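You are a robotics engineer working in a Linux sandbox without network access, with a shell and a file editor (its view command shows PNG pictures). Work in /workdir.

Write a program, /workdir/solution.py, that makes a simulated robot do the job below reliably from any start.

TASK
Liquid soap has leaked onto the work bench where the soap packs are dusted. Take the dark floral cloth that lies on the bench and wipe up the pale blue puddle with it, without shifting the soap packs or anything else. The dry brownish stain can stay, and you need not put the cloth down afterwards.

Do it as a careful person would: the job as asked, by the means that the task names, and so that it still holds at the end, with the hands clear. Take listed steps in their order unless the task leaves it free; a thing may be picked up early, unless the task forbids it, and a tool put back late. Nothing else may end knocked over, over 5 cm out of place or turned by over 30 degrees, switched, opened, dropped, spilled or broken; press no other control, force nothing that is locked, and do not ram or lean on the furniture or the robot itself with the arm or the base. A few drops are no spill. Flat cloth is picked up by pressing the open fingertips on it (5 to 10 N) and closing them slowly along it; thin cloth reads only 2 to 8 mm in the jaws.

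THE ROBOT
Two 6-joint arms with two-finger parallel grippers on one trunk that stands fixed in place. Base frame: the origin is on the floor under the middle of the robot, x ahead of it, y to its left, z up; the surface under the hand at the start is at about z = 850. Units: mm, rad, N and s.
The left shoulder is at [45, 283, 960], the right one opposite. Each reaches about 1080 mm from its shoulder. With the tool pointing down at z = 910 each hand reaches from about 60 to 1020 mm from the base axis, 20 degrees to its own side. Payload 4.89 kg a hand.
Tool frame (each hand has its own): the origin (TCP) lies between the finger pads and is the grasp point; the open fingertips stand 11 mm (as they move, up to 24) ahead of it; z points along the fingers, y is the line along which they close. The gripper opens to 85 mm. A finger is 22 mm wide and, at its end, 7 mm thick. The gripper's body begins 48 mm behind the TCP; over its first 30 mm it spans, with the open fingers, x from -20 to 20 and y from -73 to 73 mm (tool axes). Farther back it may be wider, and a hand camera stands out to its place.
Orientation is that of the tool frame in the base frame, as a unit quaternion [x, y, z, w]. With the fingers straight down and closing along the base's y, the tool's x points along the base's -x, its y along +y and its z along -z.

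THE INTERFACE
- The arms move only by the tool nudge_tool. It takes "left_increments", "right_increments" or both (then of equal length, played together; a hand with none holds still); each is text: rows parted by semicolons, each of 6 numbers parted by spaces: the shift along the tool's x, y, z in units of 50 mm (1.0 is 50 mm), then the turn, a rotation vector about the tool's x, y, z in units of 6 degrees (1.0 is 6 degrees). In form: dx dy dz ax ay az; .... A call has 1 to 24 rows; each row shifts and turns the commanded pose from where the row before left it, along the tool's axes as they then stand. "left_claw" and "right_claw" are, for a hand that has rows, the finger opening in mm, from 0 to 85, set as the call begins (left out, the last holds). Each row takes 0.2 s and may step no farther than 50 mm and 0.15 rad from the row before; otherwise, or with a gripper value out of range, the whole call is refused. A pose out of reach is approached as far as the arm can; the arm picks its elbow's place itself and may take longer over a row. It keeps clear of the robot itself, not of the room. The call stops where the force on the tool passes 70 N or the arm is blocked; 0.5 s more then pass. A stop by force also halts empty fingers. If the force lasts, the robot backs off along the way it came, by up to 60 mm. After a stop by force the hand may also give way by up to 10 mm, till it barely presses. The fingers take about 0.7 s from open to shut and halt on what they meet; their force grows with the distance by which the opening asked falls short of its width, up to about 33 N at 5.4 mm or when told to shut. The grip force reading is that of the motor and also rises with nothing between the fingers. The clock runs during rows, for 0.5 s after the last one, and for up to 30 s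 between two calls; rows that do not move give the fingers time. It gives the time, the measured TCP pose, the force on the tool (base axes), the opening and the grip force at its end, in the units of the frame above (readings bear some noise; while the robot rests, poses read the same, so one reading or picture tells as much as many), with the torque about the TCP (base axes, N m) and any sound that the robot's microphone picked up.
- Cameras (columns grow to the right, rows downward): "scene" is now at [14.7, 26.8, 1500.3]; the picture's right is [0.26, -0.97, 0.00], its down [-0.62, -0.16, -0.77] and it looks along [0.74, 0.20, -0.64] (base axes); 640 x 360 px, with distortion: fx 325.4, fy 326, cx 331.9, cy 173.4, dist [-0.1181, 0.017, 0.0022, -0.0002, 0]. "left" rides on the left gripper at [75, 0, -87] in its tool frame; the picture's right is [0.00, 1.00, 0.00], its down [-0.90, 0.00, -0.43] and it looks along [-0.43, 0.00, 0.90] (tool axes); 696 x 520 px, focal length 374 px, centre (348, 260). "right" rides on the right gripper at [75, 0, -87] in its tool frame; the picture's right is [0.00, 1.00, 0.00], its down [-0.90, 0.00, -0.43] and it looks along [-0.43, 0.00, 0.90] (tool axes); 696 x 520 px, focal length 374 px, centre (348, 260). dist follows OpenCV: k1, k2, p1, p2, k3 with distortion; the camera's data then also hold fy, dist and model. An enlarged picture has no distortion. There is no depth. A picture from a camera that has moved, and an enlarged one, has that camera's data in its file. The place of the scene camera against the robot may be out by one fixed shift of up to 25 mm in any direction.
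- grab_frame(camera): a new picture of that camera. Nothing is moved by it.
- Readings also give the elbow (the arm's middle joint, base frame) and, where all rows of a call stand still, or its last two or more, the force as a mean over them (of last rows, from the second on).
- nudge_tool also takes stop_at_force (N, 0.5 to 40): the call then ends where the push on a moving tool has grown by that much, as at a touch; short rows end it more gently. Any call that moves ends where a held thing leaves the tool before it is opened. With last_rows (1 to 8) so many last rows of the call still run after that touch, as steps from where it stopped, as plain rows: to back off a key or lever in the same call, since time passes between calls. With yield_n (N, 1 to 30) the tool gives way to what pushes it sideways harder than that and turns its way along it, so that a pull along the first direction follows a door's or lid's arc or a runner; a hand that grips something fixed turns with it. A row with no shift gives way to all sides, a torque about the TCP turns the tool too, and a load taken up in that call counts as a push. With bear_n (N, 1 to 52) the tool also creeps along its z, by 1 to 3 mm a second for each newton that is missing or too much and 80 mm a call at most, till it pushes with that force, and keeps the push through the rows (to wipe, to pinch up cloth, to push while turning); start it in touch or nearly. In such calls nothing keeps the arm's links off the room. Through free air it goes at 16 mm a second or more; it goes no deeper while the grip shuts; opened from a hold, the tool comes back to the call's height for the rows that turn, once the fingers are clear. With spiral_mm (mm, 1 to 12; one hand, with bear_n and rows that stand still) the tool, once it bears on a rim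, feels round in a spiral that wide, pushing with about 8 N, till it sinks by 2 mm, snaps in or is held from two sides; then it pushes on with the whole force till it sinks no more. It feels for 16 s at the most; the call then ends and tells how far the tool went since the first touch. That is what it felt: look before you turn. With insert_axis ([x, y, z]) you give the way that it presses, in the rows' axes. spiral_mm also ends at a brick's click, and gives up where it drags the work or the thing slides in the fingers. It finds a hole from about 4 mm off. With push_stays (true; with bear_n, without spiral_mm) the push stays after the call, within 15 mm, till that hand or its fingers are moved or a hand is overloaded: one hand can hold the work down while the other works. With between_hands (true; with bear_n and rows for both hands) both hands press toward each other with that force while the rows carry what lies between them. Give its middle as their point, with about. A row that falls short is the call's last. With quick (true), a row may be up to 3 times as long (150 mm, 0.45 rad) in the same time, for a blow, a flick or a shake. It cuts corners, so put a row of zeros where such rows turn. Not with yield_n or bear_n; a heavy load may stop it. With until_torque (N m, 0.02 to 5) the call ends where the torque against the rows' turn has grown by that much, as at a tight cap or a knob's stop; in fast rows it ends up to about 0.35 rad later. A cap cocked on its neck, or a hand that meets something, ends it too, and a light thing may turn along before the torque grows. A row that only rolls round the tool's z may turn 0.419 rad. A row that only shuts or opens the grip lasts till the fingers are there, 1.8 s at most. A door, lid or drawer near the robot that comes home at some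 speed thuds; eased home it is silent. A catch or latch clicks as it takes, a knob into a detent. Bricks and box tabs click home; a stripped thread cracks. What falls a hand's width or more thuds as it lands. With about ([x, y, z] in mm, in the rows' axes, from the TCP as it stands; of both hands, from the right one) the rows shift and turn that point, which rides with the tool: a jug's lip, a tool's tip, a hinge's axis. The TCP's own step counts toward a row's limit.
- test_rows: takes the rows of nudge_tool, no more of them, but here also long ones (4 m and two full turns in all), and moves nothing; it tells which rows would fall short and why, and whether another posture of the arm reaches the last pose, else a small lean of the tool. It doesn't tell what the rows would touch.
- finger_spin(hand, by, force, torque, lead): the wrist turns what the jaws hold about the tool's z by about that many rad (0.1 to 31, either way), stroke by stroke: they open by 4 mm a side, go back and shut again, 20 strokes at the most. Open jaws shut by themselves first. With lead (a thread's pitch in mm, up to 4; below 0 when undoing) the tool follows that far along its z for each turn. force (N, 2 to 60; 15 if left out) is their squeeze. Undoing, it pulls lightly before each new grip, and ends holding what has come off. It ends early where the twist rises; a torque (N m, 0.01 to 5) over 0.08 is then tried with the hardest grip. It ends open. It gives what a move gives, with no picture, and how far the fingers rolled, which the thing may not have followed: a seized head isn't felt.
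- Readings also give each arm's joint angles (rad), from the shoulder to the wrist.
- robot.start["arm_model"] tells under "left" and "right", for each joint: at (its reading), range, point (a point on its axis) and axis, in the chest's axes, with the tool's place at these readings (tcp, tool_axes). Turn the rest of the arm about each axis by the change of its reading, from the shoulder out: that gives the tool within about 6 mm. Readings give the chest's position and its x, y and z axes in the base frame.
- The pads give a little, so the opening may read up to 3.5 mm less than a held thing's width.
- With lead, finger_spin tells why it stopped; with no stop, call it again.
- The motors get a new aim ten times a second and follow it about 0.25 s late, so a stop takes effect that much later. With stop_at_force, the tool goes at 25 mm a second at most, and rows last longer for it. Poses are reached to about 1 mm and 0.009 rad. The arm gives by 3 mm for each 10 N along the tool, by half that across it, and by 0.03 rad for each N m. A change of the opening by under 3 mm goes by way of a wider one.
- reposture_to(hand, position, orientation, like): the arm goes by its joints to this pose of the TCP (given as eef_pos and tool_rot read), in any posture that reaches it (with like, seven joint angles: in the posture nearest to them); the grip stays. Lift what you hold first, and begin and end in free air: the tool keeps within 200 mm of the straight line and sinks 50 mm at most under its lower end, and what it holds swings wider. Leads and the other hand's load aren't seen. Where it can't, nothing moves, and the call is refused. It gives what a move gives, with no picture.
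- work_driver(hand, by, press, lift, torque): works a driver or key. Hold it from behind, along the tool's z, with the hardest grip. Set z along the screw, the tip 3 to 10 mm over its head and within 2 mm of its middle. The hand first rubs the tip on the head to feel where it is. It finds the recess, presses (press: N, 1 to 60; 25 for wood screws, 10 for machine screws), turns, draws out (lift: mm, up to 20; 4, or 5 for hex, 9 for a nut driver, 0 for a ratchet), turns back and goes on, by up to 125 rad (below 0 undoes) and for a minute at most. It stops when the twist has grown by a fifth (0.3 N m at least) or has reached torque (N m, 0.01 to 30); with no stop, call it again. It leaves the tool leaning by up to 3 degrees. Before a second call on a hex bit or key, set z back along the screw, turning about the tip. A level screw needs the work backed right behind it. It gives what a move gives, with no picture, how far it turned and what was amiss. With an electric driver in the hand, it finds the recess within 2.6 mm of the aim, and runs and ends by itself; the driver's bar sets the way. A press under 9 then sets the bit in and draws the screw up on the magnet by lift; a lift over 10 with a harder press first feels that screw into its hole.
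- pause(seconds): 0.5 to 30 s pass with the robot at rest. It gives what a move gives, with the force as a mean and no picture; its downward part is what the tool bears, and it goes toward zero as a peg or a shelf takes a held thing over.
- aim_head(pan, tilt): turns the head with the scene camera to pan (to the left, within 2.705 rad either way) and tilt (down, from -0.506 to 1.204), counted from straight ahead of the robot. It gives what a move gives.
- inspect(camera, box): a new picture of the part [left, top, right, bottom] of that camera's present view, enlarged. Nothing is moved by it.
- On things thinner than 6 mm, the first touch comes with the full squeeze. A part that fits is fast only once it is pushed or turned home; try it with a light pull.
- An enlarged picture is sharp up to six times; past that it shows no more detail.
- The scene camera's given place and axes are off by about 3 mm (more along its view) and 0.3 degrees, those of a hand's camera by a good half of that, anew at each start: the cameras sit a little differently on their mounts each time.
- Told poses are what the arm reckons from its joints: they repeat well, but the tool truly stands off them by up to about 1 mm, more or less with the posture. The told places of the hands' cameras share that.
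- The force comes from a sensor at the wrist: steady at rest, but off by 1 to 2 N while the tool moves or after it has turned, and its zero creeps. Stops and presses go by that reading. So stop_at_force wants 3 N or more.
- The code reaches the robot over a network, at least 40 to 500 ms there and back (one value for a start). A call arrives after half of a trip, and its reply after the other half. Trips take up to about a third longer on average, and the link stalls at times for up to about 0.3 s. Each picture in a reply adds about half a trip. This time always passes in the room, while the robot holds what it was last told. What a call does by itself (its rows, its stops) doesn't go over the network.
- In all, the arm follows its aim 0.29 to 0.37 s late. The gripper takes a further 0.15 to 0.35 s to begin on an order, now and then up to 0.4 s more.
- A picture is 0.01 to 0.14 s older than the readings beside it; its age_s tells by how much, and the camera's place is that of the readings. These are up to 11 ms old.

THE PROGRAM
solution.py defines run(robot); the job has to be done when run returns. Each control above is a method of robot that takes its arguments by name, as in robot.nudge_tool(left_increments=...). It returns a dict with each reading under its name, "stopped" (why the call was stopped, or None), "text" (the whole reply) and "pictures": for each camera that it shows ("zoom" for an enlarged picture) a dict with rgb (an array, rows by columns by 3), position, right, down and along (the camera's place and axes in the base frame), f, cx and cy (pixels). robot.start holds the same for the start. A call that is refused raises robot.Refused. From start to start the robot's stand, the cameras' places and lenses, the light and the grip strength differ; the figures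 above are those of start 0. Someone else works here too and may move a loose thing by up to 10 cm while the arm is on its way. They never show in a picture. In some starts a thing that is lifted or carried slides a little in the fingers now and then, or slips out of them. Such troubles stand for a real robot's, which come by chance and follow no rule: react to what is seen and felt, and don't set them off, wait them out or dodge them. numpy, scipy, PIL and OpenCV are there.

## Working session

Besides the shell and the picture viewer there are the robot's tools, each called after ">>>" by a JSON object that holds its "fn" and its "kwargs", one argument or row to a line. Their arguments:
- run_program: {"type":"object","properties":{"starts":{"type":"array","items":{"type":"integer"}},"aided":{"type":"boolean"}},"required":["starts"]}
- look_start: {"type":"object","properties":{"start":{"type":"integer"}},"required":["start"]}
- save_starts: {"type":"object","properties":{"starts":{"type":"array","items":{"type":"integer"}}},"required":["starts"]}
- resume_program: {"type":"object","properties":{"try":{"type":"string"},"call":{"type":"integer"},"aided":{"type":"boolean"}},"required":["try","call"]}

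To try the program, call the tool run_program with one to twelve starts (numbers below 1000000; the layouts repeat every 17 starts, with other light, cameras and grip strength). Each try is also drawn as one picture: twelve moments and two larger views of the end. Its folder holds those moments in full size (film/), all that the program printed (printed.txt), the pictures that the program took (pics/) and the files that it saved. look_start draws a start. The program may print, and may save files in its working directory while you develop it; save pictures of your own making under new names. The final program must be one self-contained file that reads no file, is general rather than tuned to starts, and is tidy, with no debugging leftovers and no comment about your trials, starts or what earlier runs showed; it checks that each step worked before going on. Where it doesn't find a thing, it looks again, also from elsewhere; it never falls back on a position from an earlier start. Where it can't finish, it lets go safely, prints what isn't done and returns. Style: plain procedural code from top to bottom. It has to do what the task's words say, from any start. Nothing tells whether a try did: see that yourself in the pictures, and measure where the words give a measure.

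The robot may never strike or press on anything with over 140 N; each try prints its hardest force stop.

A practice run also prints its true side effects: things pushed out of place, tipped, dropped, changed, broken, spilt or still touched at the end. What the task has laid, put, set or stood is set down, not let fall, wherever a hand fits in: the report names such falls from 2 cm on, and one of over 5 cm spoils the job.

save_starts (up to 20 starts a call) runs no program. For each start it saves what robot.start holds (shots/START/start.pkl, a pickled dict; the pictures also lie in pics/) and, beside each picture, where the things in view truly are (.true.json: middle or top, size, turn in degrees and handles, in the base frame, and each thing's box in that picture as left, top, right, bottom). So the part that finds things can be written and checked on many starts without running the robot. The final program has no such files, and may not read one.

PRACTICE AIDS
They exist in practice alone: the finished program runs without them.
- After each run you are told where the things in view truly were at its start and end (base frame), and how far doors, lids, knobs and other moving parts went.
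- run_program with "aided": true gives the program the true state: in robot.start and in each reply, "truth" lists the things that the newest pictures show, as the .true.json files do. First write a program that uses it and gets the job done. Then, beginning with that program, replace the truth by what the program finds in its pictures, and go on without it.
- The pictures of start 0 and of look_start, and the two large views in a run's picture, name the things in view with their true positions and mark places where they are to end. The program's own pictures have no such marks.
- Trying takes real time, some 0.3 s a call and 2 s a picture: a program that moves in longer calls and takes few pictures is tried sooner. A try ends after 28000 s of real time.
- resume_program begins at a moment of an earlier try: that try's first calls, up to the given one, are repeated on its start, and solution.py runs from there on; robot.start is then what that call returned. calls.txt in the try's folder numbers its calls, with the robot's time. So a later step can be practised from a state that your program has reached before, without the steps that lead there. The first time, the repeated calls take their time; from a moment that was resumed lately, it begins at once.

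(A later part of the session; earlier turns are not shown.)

>>> {"fn": "run_program", "kwargs": {
  "starts": [1,2,3,4,5,6],
  "aided": true
}}

```text
start 1: the program ran to its end; ended at 30 s after 22 calls; force stops 0; side effects: bench cloth is still touched; bench cloth was laid on the spill, not wiped over it; picture: runs/006_start1/film.png
truly, at the start (base frame, mm): spare floral cloth middle [865.0, 54.0, 854.0], its own corners [[978.0, -52.0, 855.0], [967.0, 160.0, 856.0], [767.0, 154.0, 853.0], [779.0, -59.0, 853.0]], 100% lying open; sticky herbal soap pack middle [630.0, -180.0, 878.0], turned 90.0 degrees; spray bottle trigger middle [874.0, 237.0, 1075.0], turned to -0.0 degrees (shut 0.0, open 20.0); dusty rose soap pack middle [630.0, 195.0, 879.0], turned 90.0 degrees; dusty aqua soap pack middle [620.0, -50.0, 878.0], turned 90.0 degrees; spray bottle middle [840.0, 250.0, 985.0], turned 160.0 degrees; shelf care card middle [570.0, -370.0, 850.0], turned -90.0 degrees; wad of shrink film middle [750.0, 253.0, 855.0], its own corners [[733.0, 241.0, 850.0], [768.0, 284.0, 858.0], [777.0, 262.0, 859.0], [725.0, 222.0, 852.0]], 24% lying open; dusty lemon soap pack middle [640.0, 80.0, 878.0], turned 90.0 degrees; plastic crate middle [810.0, 480.0, 935.0], turned -180.0 degrees; herbal soap pack middle [800.0, 480.0, 890.0], turned 180.0 degrees; kitchen scale tare button middle [814.0, -225.0, 869.0], slid to -0.0 (shut 0.0, open 2.0); self-inking stamp middle [570.0, -520.0, 894.0], turned -90.0 degrees; scan key middle [750.0, -420.0, 879.0], slid to -0.0 (shut 0.0, open 2.0); stamp's sprung foot middle [570.0, -520.0, 869.0], slid to -0.0 (shut 0.0, open 12.0); aqua soap pack middle [900.0, 480.0, 890.0], turned -180.0 degrees
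truly, at the end (base frame, mm): spare floral cloth middle [455.0, -212.0, 1017.0], its own corners [[474.0, -213.0, 943.0], [518.0, -246.0, 958.0], [433.0, -178.0, 955.0], [392.0, -238.0, 972.0]], 21% lying open; sticky herbal soap pack middle [630.0, -180.0, 878.0], turned 90.0 degrees; spray bottle trigger middle [874.0, 237.0, 1075.0], turned to -0.0 degrees (shut 0.0, open 20.0); dusty rose soap pack middle [630.0, 195.0, 879.0], turned 90.0 degrees; spray bottle middle [840.0, 250.0, 985.0], turned 160.0 degrees; shelf care card middle [570.0, -370.0, 850.0], turned -90.0 degrees; dusty aqua soap pack middle [620.0, -50.0, 878.0], turned 90.0 degrees; wad of shrink film middle [750.0, 253.0, 855.0], its own corners [[733.0, 241.0, 850.0], [768.0, 284.0, 858.0], [777.0, 262.0, 859.0], [725.0, 222.0, 852.0]], 24% lying open; dusty lemon soap pack middle [640.0, 80.0, 878.0], turned 90.0 degrees; plastic crate middle [810.0, 480.0, 935.0], turned -180.0 degrees; herbal soap pack middle [800.0, 480.0, 890.0], turned 180.0 degrees; self-inking stamp middle [570.0, -520.0, 894.0], turned -90.0 degrees; stamp's sprung foot middle [570.0, -520.0, 869.0], slid to -0.0 (shut 0.0, open 12.0); kitchen scale tare button middle [814.0, -225.0, 869.0], slid to -0.0 (shut 0.0, open 2.0); aqua soap pack middle [900.0, 480.0, 890.0], turned -180.0 degrees
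truly, parts that move: spray bottle trigger turns from 0 (shut) to 20 (open) degrees: -0 at the start, -0 to -0 on the way, -0 at the end; kitchen scale tare button slides from 0 (shut) to 2 (open) mm: -0 at the start, -0 to -0 on the way, -0 at the end; scan key slides from 0 (shut) to 2 (open) mm: -0 at the start, -0 to -0 on the way, -0 at the end; stamp's sprung foot slides from 0 (shut) to 12 (open) mm: -0 at the start, -0 to -0 on the way, -0 at the end
[([865.0, 54.0, 854.0], [[978.0, -52.0, 855.0], [967.0, 160.0, 856.0], [767.0, 154.0, 853.0], [779.0, -59.0, 853.0]], 857.0)]
view t 4.1 [760.2, -14.5, 1061.9] F [-1.2, -0.6, 1.1] M [0.1, -0.22, -0.02] w 85.1 gf 0.0 stop None []
[([865.0, 54.0, 854.0], [[978.0, -52.0, 855.0], [967.0, 160.0, 856.0], [767.0, 154.0, 853.0], [779.0, -59.0, 853.0]], 857.0)]
view t 5.9 [849.0, 36.5, 968.7] F [-1.8, 0.4, 0.3] M [-0.01, -0.28, -0.06] w 85.1 gf 0.1 stop None []
[([865.0, 54.0, 854.0], [[978.0, -52.0, 855.0], [967.0, 160.0, 856.0], [767.0, 154.0, 853.0], [779.0, -59.0, 853.0]], 857.0)]
above t 7.7 [867.8, 48.0, 885.6] F [-1.8, 0.3, 0.5] M [0.0, -0.26, -0.05] w 85.1 gf 0.0 stop None []
touch t 10.0 [872.9, 50.8, 866.2] F [0.4, 0.2, 1.5] M [-0.01, -0.01, -0.01] w 85.1 gf 0.2 stop stopped in row 8 (right hand): the force on the tool changed by as much as was asked; the commanded pose now lies on the row's line, as far along as the tool got []
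bear t 11.2 [873.5, 51.0, 865.9] F [-0.5, 0.2, 6.4] M [-0.09, -0.01, -0.02] w 85.1 gf 0.4 stop None []
[([866.0, 54.0, 853.0], [[979.0, -51.0, 855.0], [968.0, 161.0, 856.0], [768.0, 154.0, 853.0], [780.0, -58.0, 853.0]], 857.0)]
close t 13.7 [873.3, 50.5, 872.4] F [2.1, 0.1, 8.6] M [-0.05, -0.01, -0.01] w 64.0 gf 3.2 stop None []
close t 16.1 [871.8, 50.1, 876.2] F [1.7, 0.5, 7.4] M [-0.1, -0.06, -0.03] w 44.6 gf 2.3 stop None []
close t 18.5 [871.5, 50.0, 878.5] F [1.9, 0.4, 7.6] M [-0.09, 0.01, -0.02] w 24.1 gf 1.2 stop None []
close t 20.9 [871.0, 49.5, 878.8] F [1.5, 0.3, 8.0] M [-0.05, -0.05, -0.04] w 5.6 gf 17.3 stop None []
lift t 22.4 [862.4, 44.3, 913.0] F [-0.1, 0.5, -0.4] M [-0.04, -0.01, -0.05] w 5.6 gf 16.3 stop None []
reclose t 23.4 [862.3, 44.4, 913.0] F [-0.1, 0.5, -0.7] M [-0.05, -0.02, -0.05] w 5.6 gf 16.8 stop None []
lift t 25.6 [812.2, 15.6, 1061.4] F [0.5, -0.1, -0.6] M [0.03, 0.07, -0.02] w 5.3 gf 16.3 stop None []
[([817.0, 17.0, 999.0], [[846.0, 32.0, 929.0], [894.0, 24.0, 951.0], [779.0, 32.0, 933.0], [772.0, -42.0, 947.0]], 1063.0)]
carry t 29.4 [460.2, -210.5, 1080.5] F [1.8, -0.1, -0.7] M [-0.02, 0.3, 0.07] w 5.3 gf 16.0 stop None []
[([457.0, -212.0, 1017.0], [[476.0, -216.0, 944.0], [524.0, -235.0, 957.0], [441.0, -179.0, 954.0], [398.0, -247.0, 972.0]], 1083.0)]

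start 2: the program ran to its end; ended at 29 s after 21 calls; force stops 0; side effects: bench cloth is still touched; bench cloth was laid on the spill, not wiped over it; picture: runs/006_start2/film.png
truly, at the start (base frame, mm): spare floral cloth middle [865.0, 4.0, 854.0], its own corners [[978.0, -101.0, 855.0], [967.0, 111.0, 856.0], [767.0, 104.0, 853.0], [779.0, -109.0, 853.0]], 100% lying open; dusty rose soap pack middle [630.0, 145.0, 879.0], turned 90.0 degrees; spray bottle middle [840.0, 200.0, 985.0], turned 160.0 degrees; spray bottle trigger middle [874.0, 188.0, 1075.0], turned to -0.0 degrees (shut 0.0, open 20.0); wad of shrink film middle [749.0, 203.0, 855.0], its own corners [[733.0, 192.0, 850.0], [768.0, 234.0, 858.0], [777.0, 212.0, 859.0], [725.0, 172.0, 852.0]], 24% lying open; dusty lemon soap pack middle [640.0, 30.0, 878.0], turned 90.0 degrees; sticky herbal soap pack middle [630.0, -230.0, 878.0], turned 90.0 degrees; shelf care card middle [570.0, -420.0, 850.0], turned -90.0 degrees; dusty aqua soap pack middle [620.0, -100.0, 878.0], turned 90.0 degrees; kitchen scale tare button middle [814.0, -275.0, 869.0], slid to -0.0 (shut 0.0, open 2.0); plastic crate middle [810.0, 430.0, 935.0], turned -180.0 degrees; scan key middle [750.0, -470.0, 879.0], slid to -0.0 (shut 0.0, open 2.0); herbal soap pack middle [800.0, 430.0, 890.0], turned -180.0 degrees; self-inking stamp middle [570.0, -570.0, 894.0], turned -90.0 degrees; price checker middle [838.0, -470.0, 950.0], turned 90.0 degrees; stamp's sprung foot middle [570.0, -570.0, 869.0], slid to -0.0 (shut 0.0, open 12.0)
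truly, at the end (base frame, mm): spare floral cloth middle [453.0, -210.0, 1019.0], its own corners [[472.0, -247.0, 951.0], [503.0, -174.0, 953.0], [439.0, -159.0, 960.0], [417.0, -262.0, 973.0]], 25% lying open; dusty rose soap pack middle [630.0, 145.0, 879.0], turned 90.0 degrees; spray bottle middle [840.0, 200.0, 985.0], turned 160.0 degrees; spray bottle trigger middle [874.0, 188.0, 1075.0], turned to -0.0 degrees (shut 0.0, open 20.0); wad of shrink film middle [749.0, 203.0, 855.0], its own corners [[733.0, 192.0, 850.0], [768.0, 234.0, 858.0], [777.0, 212.0, 859.0], [725.0, 172.0, 852.0]], 24% lying open; dusty lemon soap pack middle [640.0, 30.0, 878.0], turned 90.0 degrees; sticky herbal soap pack middle [630.0, -230.0, 878.0], turned 90.0 degrees; dusty aqua soap pack middle [620.0, -100.0, 878.0], turned 90.0 degrees; shelf care card middle [570.0, -420.0, 850.0], turned -90.0 degrees; plastic crate middle [810.0, 430.0, 935.0], turned -180.0 degrees; herbal soap pack middle [800.0, 430.0, 890.0], turned -180.0 degrees; aqua soap pack middle [900.0, 430.0, 890.0], turned -180.0 degrees; self-inking stamp middle [570.0, -570.0, 894.0], turned -90.0 degrees; stamp's sprung foot middle [570.0, -570.0, 869.0], slid to -0.0 (shut 0.0, open 12.0); scan key middle [750.0, -470.0, 879.0], slid to -0.0 (shut 0.0, open 2.0)
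truly, parts that move: spray bottle trigger turns from 0 (shut) to 20 (open) degrees: -0 at the start, -0 to -0 on the way, -0 at the end; kitchen scale tare button slides from 0 (shut) to 2 (open) mm: -0 at the start, -0 to -0 on the way, -0 at the end; scan key slides from 0 (shut) to 2 (open) mm: -0 at the start, -0 to -0 on the way, -0 at the end; stamp's sprung foot slides from 0 (shut) to 12 (open) mm: -0 at the start, -0 to -0 on the way, -0 at the end
[([865.0, 4.0, 854.0], [[978.0, -101.0, 855.0], [967.0, 111.0, 856.0], [767.0, 104.0, 853.0], [779.0, -109.0, 853.0]], 857.0)]
view t 3.6 [757.3, -58.2, 1062.5] F [-0.6, 0.4, 0.4] M [-0.05, -0.07, 0.02] w 85.1 gf 0.1 stop None []
[([865.0, 4.0, 854.0], [[978.0, -101.0, 855.0], [967.0, 111.0, 856.0], [767.0, 104.0, 853.0], [779.0, -109.0, 853.0]], 857.0)]
view t 5.1 [848.0, -11.6, 969.8] F [0.2, 0.8, 0.7] M [-0.13, 0.04, -0.03] w 85.1 gf 0.0 stop None []
[([865.0, 4.0, 854.0], [[978.0, -101.0, 855.0], [967.0, 111.0, 856.0], [767.0, 104.0, 853.0], [779.0, -109.0, 853.0]], 857.0)]
above t 6.7 [868.2, -1.0, 885.2] F [0.6, 0.5, 0.6] M [-0.07, 0.09, -0.04] w 85.1 gf 0.2 stop None []
touch t 8.8 [872.5, 1.4, 865.9] F [-0.1, 0.1, 1.7] M [-0.04, -0.01, 0.01] w 85.1 gf 0.2 stop stopped in row 8 (right hand): the force on the tool changed by as much as was asked; the commanded pose now lies on the row's line, as far along as the tool got []
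bear t 9.8 [872.8, 1.4, 865.7] F [0.1, -0.1, 5.1] M [0.04, 0.06, 0.02] w 85.6 gf 0.7 stop None []
[([866.0, 5.0, 853.0], [[978.0, -101.0, 855.0], [968.0, 111.0, 856.0], [768.0, 104.0, 853.0], [779.0, -108.0, 853.0]], 857.0)]
close t 12.2 [871.7, 1.9, 873.0] F [0.2, 1.8, 9.1] M [0.13, 0.09, -0.01] w 59.6 gf 2.9 stop None []
close t 14.2 [870.8, 1.3, 877.2] F [-0.1, 1.4, 8.7] M [0.11, 0.05, -0.01] w 32.8 gf 2.3 stop None []
close t 20.2 [870.3, 0.4, 878.6] F [-0.2, -0.2, 7.5] M [-0.03, 0.06, 0.0] w 6.8 gf 13.1 stop None []
lift t 21.4 [860.7, -5.1, 913.6] F [0.2, 0.2, -0.3] M [-0.04, 0.0, 0.0] w 5.9 gf 11.1 stop None []
reclose t 22.2 [860.9, -5.1, 913.5] F [0.0, 0.2, -0.7] M [-0.01, -0.03, -0.01] w 5.9 gf 10.9 stop None []
lift t 24.3 [810.2, -30.7, 1062.2] F [0.6, 0.2, -0.9] M [-0.01, 0.07, 0.0] w 5.9 gf 11.2 stop None []
[([812.0, -31.0, 1001.0], [[864.0, -48.0, 940.0], [843.0, 30.0, 945.0], [772.0, -4.0, 936.0], [805.0, -95.0, 950.0]], 1065.0)]
carry t 28.6 [459.6, -210.4, 1080.2] F [-0.5, -0.7, -0.6] M [0.11, -0.06, 0.13] w 4.8 gf 35.5 stop None []
[([454.0, -210.0, 1019.0], [[472.0, -247.0, 951.0], [507.0, -177.0, 953.0], [437.0, -158.0, 961.0], [416.0, -262.0, 973.0]], 1084.0)]

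start 3: the program ran to its end; ended at 22 s after 19 calls; force stops 0; side effects: bench cloth is still touched; bench cloth was laid on the spill, not wiped over it; picture: runs/006_start3/film.png
truly, at the start (base frame, mm): spare floral cloth middle [915.0, -46.0, 854.0], its own corners [[1028.0, -152.0, 855.0], [1017.0, 60.0, 856.0], [817.0, 54.0, 853.0], [829.0, -159.0, 853.0]], 100% lying open; sticky herbal soap pack middle [680.0, -280.0, 878.0], turned 90.0 degrees; dusty aqua soap pack middle [670.0, -150.0, 878.0], turned 90.0 degrees; dusty rose soap pack middle [680.0, 95.0, 879.0], turned 90.0 degrees; shelf care card middle [620.0, -470.0, 850.0], turned -90.0 degrees; wad of shrink film middle [800.0, 153.0, 855.0], its own corners [[783.0, 141.0, 850.0], [818.0, 184.0, 858.0], [827.0, 162.0, 859.0], [775.0, 122.0, 852.0]], 24% lying open; spray bottle middle [890.0, 150.0, 985.0], turned 160.0 degrees; spray bottle trigger middle [924.0, 137.0, 1075.0], turned to -0.0 degrees (shut 0.0, open 20.0); dusty lemon soap pack middle [690.0, -20.0, 878.0], turned 90.0 degrees; plastic crate middle [860.0, 380.0, 935.0], turned -180.0 degrees; herbal soap pack middle [850.0, 380.0, 890.0], turned 180.0 degrees; kitchen scale tare button middle [864.0, -325.0, 869.0], slid to -0.0 (shut 0.0, open 2.0); self-inking stamp middle [620.0, -620.0, 894.0], turned -90.0 degrees; stamp's sprung foot middle [620.0, -620.0, 869.0], slid to -0.0 (shut 0.0, open 12.0); aqua soap pack middle [950.0, 380.0, 890.0], turned -180.0 degrees
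truly, at the end (base frame, mm): spare floral cloth middle [457.0, -206.0, 1019.0], its own corners [[475.0, -251.0, 949.0], [526.0, -186.0, 956.0], [461.0, -162.0, 964.0], [387.0, -237.0, 977.0]], 25% lying open; dusty rose soap pack middle [680.0, 95.0, 879.0], turned 90.0 degrees; dusty aqua soap pack middle [670.0, -150.0, 878.0], turned 90.0 degrees; sticky herbal soap pack middle [680.0, -280.0, 878.0], turned 90.0 degrees; wad of shrink film middle [800.0, 153.0, 855.0], its own corners [[783.0, 141.0, 850.0], [818.0, 184.0, 858.0], [827.0, 162.0, 859.0], [775.0, 122.0, 852.0]], 24% lying open; spray bottle middle [890.0, 150.0, 985.0], turned 160.0 degrees; spray bottle trigger middle [924.0, 137.0, 1075.0], turned to -0.0 degrees (shut 0.0, open 20.0); dusty lemon soap pack middle [690.0, -20.0, 878.0], turned 90.0 degrees; plastic crate middle [860.0, 380.0, 935.0], turned -180.0 degrees; herbal soap pack middle [850.0, 380.0, 890.0], turned 180.0 degrees; shelf care card middle [620.0, -470.0, 850.0], turned -90.0 degrees; aqua soap pack middle [950.0, 380.0, 890.0], turned -180.0 degrees
truly, parts that move: spray bottle trigger turns from 0 (shut) to 20 (open) degrees: -0 at the start, -0 to -0 on the way, -0 at the end; kitchen scale tare button slides from 0 (shut) to 2 (open) mm: -0 at the start, -0 to -0 on the way, -0 at the end; stamp's sprung foot slides from 0 (shut) to 12 (open) mm: -0 at the start, -0 to -0 on the way, -0 at the end
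[([915.0, -46.0, 854.0], [[1028.0, -152.0, 855.0], [1017.0, 60.0, 856.0], [817.0, 54.0, 853.0], [829.0, -159.0, 853.0]], 857.0)]
view t 3.8 [803.3, -100.0, 1061.8] F [-0.6, 0.5, 0.0] M [-0.09, -0.09, 0.01] w 85.2 gf 0.1 stop None []
[([915.0, -46.0, 854.0], [[1028.0, -152.0, 855.0], [1017.0, 60.0, 856.0], [817.0, 54.0, 853.0], [829.0, -159.0, 853.0]], 857.0)]
view t 5.4 [897.2, -60.5, 969.6] F [-0.1, 1.0, 0.2] M [-0.18, 0.02, -0.02] w 85.2 gf 0.0 stop None []
[([915.0, -46.0, 854.0], [[1028.0, -152.0, 855.0], [1017.0, 60.0, 856.0], [817.0, 54.0, 853.0], [829.0, -159.0, 853.0]], 857.0)]
above t 6.8 [917.9, -51.6, 885.5] F [0.2, 1.1, 0.3] M [-0.17, 0.07, -0.01] w 85.2 gf 0.0 stop None []
touch t 9.1 [923.4, -49.6, 866.3] F [-0.5, 0.0, 1.5] M [-0.04, -0.1, -0.02] w 85.2 gf 1.0 stop stopped in row 8 (right hand): the force on the tool changed by as much as was asked; the commanded pose now lies on the row's line, as far along as the tool got []
bear t 10.1 [923.0, -49.7, 865.8] F [-0.9, -0.1, 4.9] M [-0.08, -0.01, -0.01] w 85.2 gf 0.5 stop None []
[([917.0, -45.0, 853.0], [[1029.0, -151.0, 855.0], [1018.0, 61.0, 856.0], [819.0, 55.0, 853.0], [830.0, -158.0, 853.0]], 857.0)]
close t 13.7 [921.1, -51.2, 878.6] F [2.2, 0.5, 7.3] M [-0.06, -0.06, -0.06] w 4.8 gf 38.7 stop None []
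lift t 15.0 [911.5, -55.0, 911.8] F [0.3, 0.1, -1.2] M [-0.02, -0.01, -0.03] w 4.8 gf 39.4 stop None []
reclose t 15.8 [911.5, -54.9, 911.8] F [0.3, 0.5, -0.9] M [-0.05, -0.02, -0.04] w 4.8 gf 39.0 stop None []
lift t 17.9 [857.8, -76.9, 1061.1] F [0.1, 0.1, -0.8] M [-0.01, -0.03, -0.01] w 4.8 gf 38.7 stop None []
[([856.0, -74.0, 1003.0], [[917.0, -98.0, 939.0], [879.0, -21.0, 943.0], [809.0, -42.0, 945.0], [831.0, -143.0, 954.0]], 1065.0)]
carry t 21.5 [460.3, -209.3, 1078.4] F [0.0, -0.5, -0.9] M [0.12, -0.03, 0.07] w 4.4 gf 38.7 stop None []
[([456.0, -204.0, 1019.0], [[477.0, -247.0, 947.0], [518.0, -171.0, 957.0], [458.0, -154.0, 966.0], [394.0, -243.0, 976.0]], 1084.0)]

start 4: the program ran to its end; ended at 32 s after 22 calls; force stops 0; side effects: bench cloth is still touched; bench cloth was laid on the spill, not wiped over it; picture: runs/006_start4/film.png
truly, at the start (base frame, mm): spare floral cloth middle [865.0, 54.0, 854.0], its own corners [[978.0, -52.0, 855.0], [967.0, 160.0, 856.0], [767.0, 154.0, 853.0], [779.0, -59.0, 853.0]], 100% lying open; sticky herbal soap pack middle [630.0, -180.0, 878.0], turned 90.0 degrees; shelf care card middle [570.0, -370.0, 850.0], turned -90.0 degrees; dusty rose soap pack middle [630.0, 195.0, 879.0], turned 90.0 degrees; scan key middle [750.0, -420.0, 879.0], slid to -0.0 (shut 0.0, open 2.0); self-inking stamp middle [570.0, -520.0, 894.0], turned -90.0 degrees; dusty aqua soap pack middle [620.0, -50.0, 878.0], turned 90.0 degrees; kitchen scale tare button middle [814.0, -225.0, 869.0], slid to -0.0 (shut 0.0, open 2.0); stamp's sprung foot middle [570.0, -520.0, 869.0], slid to -0.0 (shut 0.0, open 12.0); dusty lemon soap pack middle [640.0, 80.0, 878.0], turned 90.0 degrees; price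 checker middle [838.0, -420.0, 950.0], turned 90.0 degrees; wad of shrink film middle [750.0, 253.0, 855.0], its own corners [[733.0, 241.0, 850.0], [768.0, 284.0, 858.0], [777.0, 262.0, 859.0], [725.0, 222.0, 852.0]], 24% lying open; spray bottle trigger middle [874.0, 237.0, 1075.0], turned to -0.0 degrees (shut 0.0, open 20.0); spray bottle middle [840.0, 250.0, 985.0], turned 160.0 degrees; kitchen scale middle [900.0, -170.0, 859.0], turned -90.0 degrees; plastic crate middle [810.0, 480.0, 935.0], turned -180.0 degrees
truly, at the end (base frame, mm): spare floral cloth middle [458.0, -210.0, 1019.0], its own corners [[475.0, -232.0, 946.0], [538.0, -232.0, 963.0], [435.0, -180.0, 953.0], [387.0, -238.0, 976.0]], 25% lying open; sticky herbal soap pack middle [630.0, -180.0, 878.0], turned 90.0 degrees; shelf care card middle [570.0, -370.0, 850.0], turned -90.0 degrees; dusty aqua soap pack middle [620.0, -50.0, 878.0], turned 90.0 degrees; dusty rose soap pack middle [630.0, 195.0, 879.0], turned 90.0 degrees; dusty lemon soap pack middle [640.0, 80.0, 878.0], turned 90.0 degrees; self-inking stamp middle [570.0, -520.0, 894.0], turned -90.0 degrees; wad of shrink film middle [750.0, 253.0, 855.0], its own corners [[733.0, 241.0, 850.0], [768.0, 284.0, 858.0], [777.0, 262.0, 859.0], [725.0, 222.0, 852.0]], 24% lying open; stamp's sprung foot middle [570.0, -520.0, 869.0], slid to -0.0 (shut 0.0, open 12.0); spray bottle trigger middle [874.0, 237.0, 1075.0], turned to -0.0 degrees (shut 0.0, open 20.0); spray bottle middle [840.0, 250.0, 985.0], turned 160.0 degrees; kitchen scale tare button middle [814.0, -225.0, 869.0], slid to -0.0 (shut 0.0, open 2.0); plastic crate middle [810.0, 480.0, 935.0], turned -180.0 degrees; herbal soap pack middle [800.0, 480.0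, 890.0], turned 180.0 degrees
truly, parts that move: scan key slides from 0 (shut) to 2 (open) mm: -0 at the start, -0 to -0 on the way, -0 at the end; kitchen scale tare button slides from 0 (shut) to 2 (open) mm: -0 at the start, -0 to -0 on the way, -0 at the end; stamp's sprung foot slides from 0 (shut) to 12 (open) mm: -0 at the start, -0 to -0 on the way, -0 at the end; spray bottle trigger turns from 0 (shut) to 20 (open) degrees: -0 at the start, -0 to -0 on the way, -0 at the end
[([865.0, 54.0, 854.0], [[978.0, -52.0, 855.0], [967.0, 160.0, 856.0], [767.0, 154.0, 853.0], [779.0, -59.0, 853.0]], 857.0)]
view t 4.4 [759.6, -14.5, 1062.2] F [0.5, -0.3, -0.1] M [0.09, 0.07, -0.02] w 85.1 gf 0.0 stop None []
[([865.0, 54.0, 854.0], [[978.0, -52.0, 855.0], [967.0, 160.0, 856.0], [767.0, 154.0, 853.0], [779.0, -59.0, 853.0]], 857.0)]
view t 6.4 [850.0, 36.7, 969.7] F [0.8, 1.4, -0.5] M [-0.14, 0.05, -0.03] w 85.1 gf 0.0 stop None []
[([865.0, 54.0, 854.0], [[978.0, -52.0, 855.0], [967.0, 160.0, 856.0], [767.0, 154.0, 853.0], [779.0, -59.0, 853.0]], 857.0)]
above t 8.6 [867.3, 47.7, 885.9] F [0.9, 0.6, -0.5] M [-0.04, 0.08, -0.01] w 85.1 gf 0.0 stop None []
touch t 10.9 [872.2, 50.7, 866.7] F [0.4, -0.7, 2.3] M [0.09, 0.01, 0.03] w 85.1 gf 0.4 stop stopped in row 7 (right hand): the force on the tool changed by as much as was asked; the commanded pose now lies on the row's line, as far along as the tool got []
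bear t 12.1 [872.3, 50.7, 866.2] F [-0.7, 0.0, 5.8] M [-0.05, -0.11, -0.01] w 85.1 gf 0.3 stop None []
[([866.0, 54.0, 853.0], [[978.0, -51.0, 855.0], [968.0, 161.0, 856.0], [768.0, 154.0, 853.0], [780.0, -58.0, 853.0]], 857.0)]
close t 14.8 [872.0, 49.8, 872.8] F [1.6, 1.2, 8.0] M [-0.01, -0.06, 0.02] w 64.1 gf 2.6 stop None []
close t 17.2 [871.0, 49.7, 876.6] F [3.0, 0.0, 7.6] M [0.05, 0.07, 0.01] w 44.8 gf 1.2 stop None []
close t 19.5 [870.7, 49.4, 878.6] F [0.1, 0.3, 7.1] M [-0.03, 0.02, 0.01] w 23.2 gf 1.1 stop None []
close t 21.9 [869.9, 49.3, 878.9] F [0.0, -0.2, 6.7] M [0.0, 0.04, -0.01] w 5.2 gf 26.6 stop None []
lift t 24.0 [861.4, 43.9, 913.6] F [-0.4, -0.2, -0.7] M [0.03, -0.09, -0.03] w 4.3 gf 42.9 stop None []
reclose t 25.1 [861.4, 43.9, 913.6] F [-0.2, 0.1, -0.7] M [-0.01, -0.06, -0.03] w 4.3 gf 42.9 stop None []
lift t 27.3 [812.7, 16.2, 1062.6] F [-0.6, 0.6, -0.7] M [-0.09, -0.08, -0.07] w 4.3 gf 42.8 stop None []
[([817.0, 19.0, 1002.0], [[856.0, 16.0, 933.0], [901.0, 44.0, 958.0], [784.0, 39.0, 934.0], [766.0, -42.0, 950.0]], 1065.0)]
carry t 31.4 [460.3, -210.4, 1081.1] F [-1.5, -0.8, 0.8] M [0.12, -0.16, 0.13] w 4.3 gf 42.6 stop None []
[([457.0, -210.0, 1019.0], [[477.0, -236.0, 947.0], [535.0, -228.0, 961.0], [429.0, -181.0, 954.0], [388.0, -237.0, 975.0]], 1084.0)]

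start 5: the program ran to its end; ended at 34 s after 21 calls; force stops 0; side effects: bench cloth is still touched; bench cloth was laid on the spill, not wiped over it; picture: runs/006_start5/film.png
truly, at the start (base frame, mm): spare floral cloth middle [865.0, 4.0, 854.0], its own corners [[978.0, -102.0, 855.0], [967.0, 110.0, 856.0], [767.0, 104.0, 853.0], [779.0, -109.0, 853.0]], 100% lying open; dusty rose soap pack middle [630.0, 145.0, 879.0], turned 90.0 degrees; sticky herbal soap pack middle [630.0, -230.0, 878.0], turned 90.0 degrees; wad of shrink film middle [750.0, 203.0, 855.0], its own corners [[733.0, 191.0, 850.0], [768.0, 234.0, 858.0], [777.0, 212.0, 859.0], [725.0, 172.0, 852.0]], 24% lying open; spray bottle middle [840.0, 200.0, 985.0], turned 160.0 degrees; spray bottle trigger middle [874.0, 187.0, 1075.0], turned to -0.0 degrees (shut 0.0, open 20.0); dusty lemon soap pack middle [640.0, 30.0, 878.0], turned 90.0 degrees; dusty aqua soap pack middle [620.0, -100.0, 878.0], turned 90.0 degrees; kitchen scale tare button middle [814.0, -275.0, 869.0], slid to -0.0 (shut 0.0, open 2.0); shelf care card middle [570.0, -420.0, 850.0], turned -90.0 degrees; plastic crate middle [810.0, 430.0, 935.0], turned -180.0 degrees; herbal soap pack middle [800.0, 430.0, 890.0], turned 180.0 degrees; scan key middle [750.0, -470.0, 879.0], slid to -0.0 (shut 0.0, open 2.0); kitchen scale middle [900.0, -220.0, 859.0], turned -90.0 degrees; aqua soap pack middle [900.0, 430.0, 890.0], turned -180.0 degrees; price checker middle [838.0, -470.0, 950.0], turned 90.0 degrees
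truly, at the end (base frame, mm): spare floral cloth middle [456.0, -209.0, 1018.0], its own corners [[475.0, -215.0, 943.0], [530.0, -222.0, 958.0], [440.0, -172.0, 956.0], [396.0, -248.0, 976.0]], 22% lying open; dusty rose soap pack middle [630.0, 145.0, 879.0], turned 90.0 degrees; wad of shrink film middle [750.0, 203.0, 855.0], its own corners [[733.0, 191.0, 850.0], [768.0, 234.0, 858.0], [777.0, 212.0, 859.0], [725.0, 172.0, 852.0]], 24% lying open; spray bottle middle [840.0, 200.0, 985.0], turned 160.0 degrees; spray bottle trigger middle [874.0, 187.0, 1075.0], turned to -0.0 degrees (shut 0.0, open 20.0); dusty lemon soap pack middle [640.0, 30.0, 878.0], turned 90.0 degrees; sticky herbal soap pack middle [630.0, -230.0, 878.0], turned 90.0 degrees; dusty aqua soap pack middle [620.0, -100.0, 878.0], turned 90.0 degrees; plastic crate middle [810.0, 430.0, 935.0], turned -180.0 degrees; herbal soap pack middle [800.0, 430.0, 890.0], turned 180.0 degrees; shelf care card middle [570.0, -420.0, 850.0], turned -90.0 degrees; aqua soap pack middle [900.0, 430.0, 890.0], turned -180.0 degrees; self-inking stamp middle [570.0, -570.0, 894.0], turned -90.0 degrees; stamp's sprung foot middle [570.0, -570.0, 869.0], slid to -0.0 (shut 0.0, open 12.0); scan key middle [750.0, -470.0, 879.0], slid to -0.0 (shut 0.0, open 2.0)
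truly, parts that move: spray bottle trigger turns from 0 (shut) to 20 (open) degrees: -0 at the start, -0 to -0 on the way, -0 at the end; kitchen scale tare button slides from 0 (shut) to 2 (open) mm: -0 at the start, -0 to -0 on the way, -0 at the end; scan key slides from 0 (shut) to 2 (open) mm: -0 at the start, -0 to -0 on the way, -0 at the end; stamp's sprung foot slides from 0 (shut) to 12 (open) mm: -0 at the start, -0 to -0 on the way, -0 at the end
[([865.0, 4.0, 854.0], [[978.0, -102.0, 855.0], [967.0, 110.0, 856.0], [767.0, 104.0, 853.0], [779.0, -109.0, 853.0]], 857.0)]
view t 3.9 [757.0, -58.9, 1061.2] F [-1.0, 0.5, -0.3] M [-0.1, -0.21, 0.02] w 85.2 gf 0.1 stop None []
[([865.0, 4.0, 854.0], [[978.0, -102.0, 855.0], [967.0, 110.0, 856.0], [767.0, 104.0, 853.0], [779.0, -109.0, 853.0]], 857.0)]
view t 6.0 [849.0, -11.8, 969.5] F [-2.3, -0.2, 0.0] M [0.01, -0.37, 0.03] w 85.2 gf 0.1 stop None []
[([865.0, 4.0, 854.0], [[978.0, -102.0, 855.0], [967.0, 110.0, 856.0], [767.0, 104.0, 853.0], [779.0, -109.0, 853.0]], 857.0)]
above t 8.2 [867.8, -1.8, 886.8] F [-2.2, -0.5, 0.3] M [0.04, -0.34, 0.05] w 85.2 gf 0.0 stop None []
touch t 10.6 [872.3, 0.3, 866.3] F [0.0, 0.1, 1.2] M [0.01, -0.06, -0.03] w 85.2 gf 0.4 stop stopped in row 8 (right hand): the force on the tool changed by as much as was asked; the commanded pose now lies on the row's line, as far along as the tool got []
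bear t 12.0 [872.4, 0.5, 865.9] F [0.0, 0.2, 5.3] M [0.03, 0.03, -0.02] w 85.6 gf 0.7 stop None []
[([866.0, 5.0, 853.0], [[978.0, -101.0, 855.0], [968.0, 111.0, 856.0], [768.0, 104.0, 853.0], [779.0, -108.0, 853.0]], 857.0)]
close t 14.9 [871.9, 0.9, 873.4] F [1.9, 2.1, 8.7] M [0.05, 0.03, -0.06] w 60.0 gf 2.3 stop None []
close t 17.6 [870.8, 0.1, 877.6] F [1.6, 2.3, 8.4] M [0.02, 0.0, -0.06] w 34.0 gf 1.7 stop None []
close t 23.9 [870.4, -1.0, 878.6] F [0.2, 1.3, 7.1] M [0.02, 0.03, -0.03] w 7.2 gf 9.2 stop None []
lift t 25.5 [861.1, -5.4, 912.3] F [-0.3, 0.3, -0.5] M [0.0, -0.06, -0.04] w 6.8 gf 7.6 stop None []
reclose t 26.6 [861.1, -5.3, 912.3] F [0.5, 0.4, -0.5] M [-0.02, 0.05, -0.03] w 6.8 gf 7.0 stop None []
lift t 28.9 [811.6, -31.5, 1062.3] F [-0.3, 0.6, -0.5] M [-0.06, -0.05, -0.05] w 6.8 gf 7.4 stop None []
[([815.0, -31.0, 1000.0], [[853.0, -20.0, 931.0], [889.0, -12.0, 949.0], [777.0, -1.0, 937.0], [784.0, -94.0, 949.0]], 1065.0)]
carry t 33.0 [459.5, -208.3, 1081.2] F [2.2, 0.3, -0.7] M [-0.02, 0.34, -0.05] w 6.4 gf 5.7 stop None []
[([456.0, -209.0, 1018.0], [[475.0, -214.0, 943.0], [531.0, -220.0, 958.0], [442.0, -173.0, 956.0], [394.0, -248.0, 976.0]], 1085.0)]

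start 6: the program ran to its end; ended at 25 s after 19 calls; force stops 0; side effects: bench cloth is still touched; bench cloth was laid on the spill, not wiped over it; picture: runs/006_start6/film.png
truly, at the start (base frame, mm): spare floral cloth middle [915.0, -46.0, 854.0], its own corners [[1028.0, -151.0, 855.0], [1017.0, 61.0, 856.0], [817.0, 54.0, 853.0], [829.0, -159.0, 853.0]], 100% lying open; dusty rose soap pack middle [680.0, 95.0, 879.0], turned 90.0 degrees; dusty lemon soap pack middle [690.0, -20.0, 878.0], turned 90.0 degrees; sticky herbal soap pack middle [680.0, -280.0, 878.0], turned 90.0 degrees; wad of shrink film middle [800.0, 153.0, 855.0], its own corners [[783.0, 142.0, 850.0], [818.0, 184.0, 858.0], [827.0, 162.0, 859.0], [775.0, 122.0, 852.0]], 24% lying open; dusty aqua soap pack middle [670.0, -150.0, 878.0], turned 90.0 degrees; spray bottle middle [890.0, 150.0, 985.0], turned 160.0 degrees; spray bottle trigger middle [924.0, 138.0, 1075.0], turned to -0.0 degrees (shut 0.0, open 20.0); shelf care card middle [620.0, -470.0, 850.0], turned -90.0 degrees; kitchen scale tare button middle [864.0, -325.0, 869.0], slid to -0.0 (shut 0.0, open 2.0); plastic crate middle [860.0, 380.0, 935.0], turned -180.0 degrees; herbal soap pack middle [850.0, 380.0, 890.0], turned -180.0 degrees; scan key middle [800.0, -520.0, 879.0], slid to -0.0 (shut 0.0, open 2.0); self-inking stamp middle [620.0, -620.0, 894.0], turned -90.0 degrees; stamp's sprung foot middle [620.0, -620.0, 869.0], slid to -0.0 (shut 0.0, open 12.0); kitchen scale middle [950.0, -270.0, 859.0], turned -90.0 degrees
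truly, at the end (base frame, mm): spare floral cloth middle [458.0, -207.0, 1022.0], its own corners [[473.0, -254.0, 951.0], [527.0, -192.0, 959.0], [467.0, -166.0, 966.0], [387.0, -227.0, 977.0]], 25% lying open; dusty rose soap pack middle [680.0, 95.0, 879.0], turned 90.0 degrees; dusty lemon soap pack middle [690.0, -20.0, 878.0], turned 90.0 degrees; wad of shrink film middle [800.0, 153.0, 855.0], its own corners [[783.0, 142.0, 850.0], [818.0, 184.0, 858.0], [827.0, 162.0, 859.0], [775.0, 122.0, 852.0]], 24% lying open; dusty aqua soap pack middle [670.0, -150.0, 878.0], turned 90.0 degrees; sticky herbal soap pack middle [680.0, -280.0, 878.0], turned 90.0 degrees; spray bottle middle [890.0, 150.0, 985.0], turned 160.0 degrees; spray bottle trigger middle [924.0, 138.0, 1075.0], turned to -0.0 degrees (shut 0.0, open 20.0); plastic crate middle [860.0, 380.0, 935.0], turned -180.0 degrees; herbal soap pack middle [850.0, 380.0, 890.0], turned -180.0 degrees; shelf care card middle [620.0, -470.0, 850.0], turned -90.0 degrees
truly, parts that move: spray bottle trigger turns from 0 (shut) to 20 (open) degrees: -0 at the start, -0 to -0 on the way, -0 at the end; kitchen scale tare button slides from 0 (shut) to 2 (open) mm: -0 at the start, -0 to -0 on the way, -0 at the end; scan key slides from 0 (shut) to 2 (open) mm: -0 at the start, -0 to -0 on the way, -0 at the end; stamp's sprung foot slides from 0 (shut) to 12 (open) mm: -0 at the start, -0 to -0 on the way, -0 at the end
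[([915.0, -46.0, 854.0], [[1028.0, -151.0, 855.0], [1017.0, 61.0, 856.0], [817.0, 54.0, 853.0], [829.0, -159.0, 853.0]], 857.0)]
view t 3.7 [803.3, -100.1, 1061.4] F [0.8, 1.1, -0.5] M [-0.07, 0.12, -0.07] w 85.1 gf 0.0 stop None []
[([915.0, -46.0, 854.0], [[1028.0, -151.0, 855.0], [1017.0, 61.0, 856.0], [817.0, 54.0, 853.0], [829.0, -159.0, 853.0]], 857.0)]
view t 5.2 [898.2, -59.1, 969.6] F [0.0, 0.3, 0.1] M [0.04, -0.01, -0.05] w 85.1 gf 0.1 stop None []
[([915.0, -46.0, 854.0], [[1028.0, -151.0, 855.0], [1017.0, 61.0, 856.0], [817.0, 54.0, 853.0], [829.0, -159.0, 853.0]], 857.0)]
above t 6.7 [916.7, -51.2, 886.3] F [1.0, 0.4, 0.4] M [0.03, 0.15, -0.05] w 85.1 gf 0.1 stop None []
touch t 8.8 [921.8, -49.2, 866.2] F [0.5, 0.3, 1.5] M [-0.03, -0.01, -0.02] w 85.1 gf 0.6 stop stopped in row 8 (right hand): the force on the tool changed by as much as was asked; the commanded pose now lies on the row's line, as far along as the tool got []
bear t 9.8 [922.3, -49.2, 865.6] F [-0.5, 0.3, 4.9] M [-0.1, 0.04, -0.02] w 85.1 gf 0.7 stop None []
[([916.0, -45.0, 853.0], [[1029.0, -151.0, 855.0], [1018.0, 61.0, 856.0], [818.0, 54.0, 853.0], [830.0, -158.0, 853.0]], 857.0)]
close t 16.0 [920.4, -49.9, 878.4] F [0.7, 2.1, 7.7] M [-0.02, 0.04, -0.03] w 5.9 gf 10.6 stop None []
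lift t 17.9 [911.3, -53.7, 911.8] F [0.1, 0.8, -0.8] M [-0.11, -0.01, -0.05] w 4.8 gf 31.6 stop None []
reclose t 18.8 [911.3, -53.7, 911.7] F [-0.3, 0.7, -0.9] M [-0.09, -0.07, -0.06] w 4.8 gf 32.0 stop None []
lift t 20.9 [859.2, -76.9, 1062.1] F [-0.2, 0.6, -1.3] M [-0.07, -0.06, -0.05] w 4.8 gf 31.7 stop None []
[([859.0, -75.0, 1004.0], [[916.0, -107.0, 943.0], [899.0, -26.0, 945.0], [811.0, -41.0, 946.0], [831.0, -141.0, 954.0]], 1067.0)]
carry t 24.6 [460.6, -211.0, 1080.2] F [0.1, 0.3, -0.3] M [-0.13, 0.0, 0.14] w 4.8 gf 31.6 stop None []
[([458.0, -206.0, 1022.0], [[477.0, -250.0, 950.0], [524.0, -179.0, 960.0], [458.0, -160.0, 966.0], [391.0, -236.0, 977.0]], 1087.0)]
```

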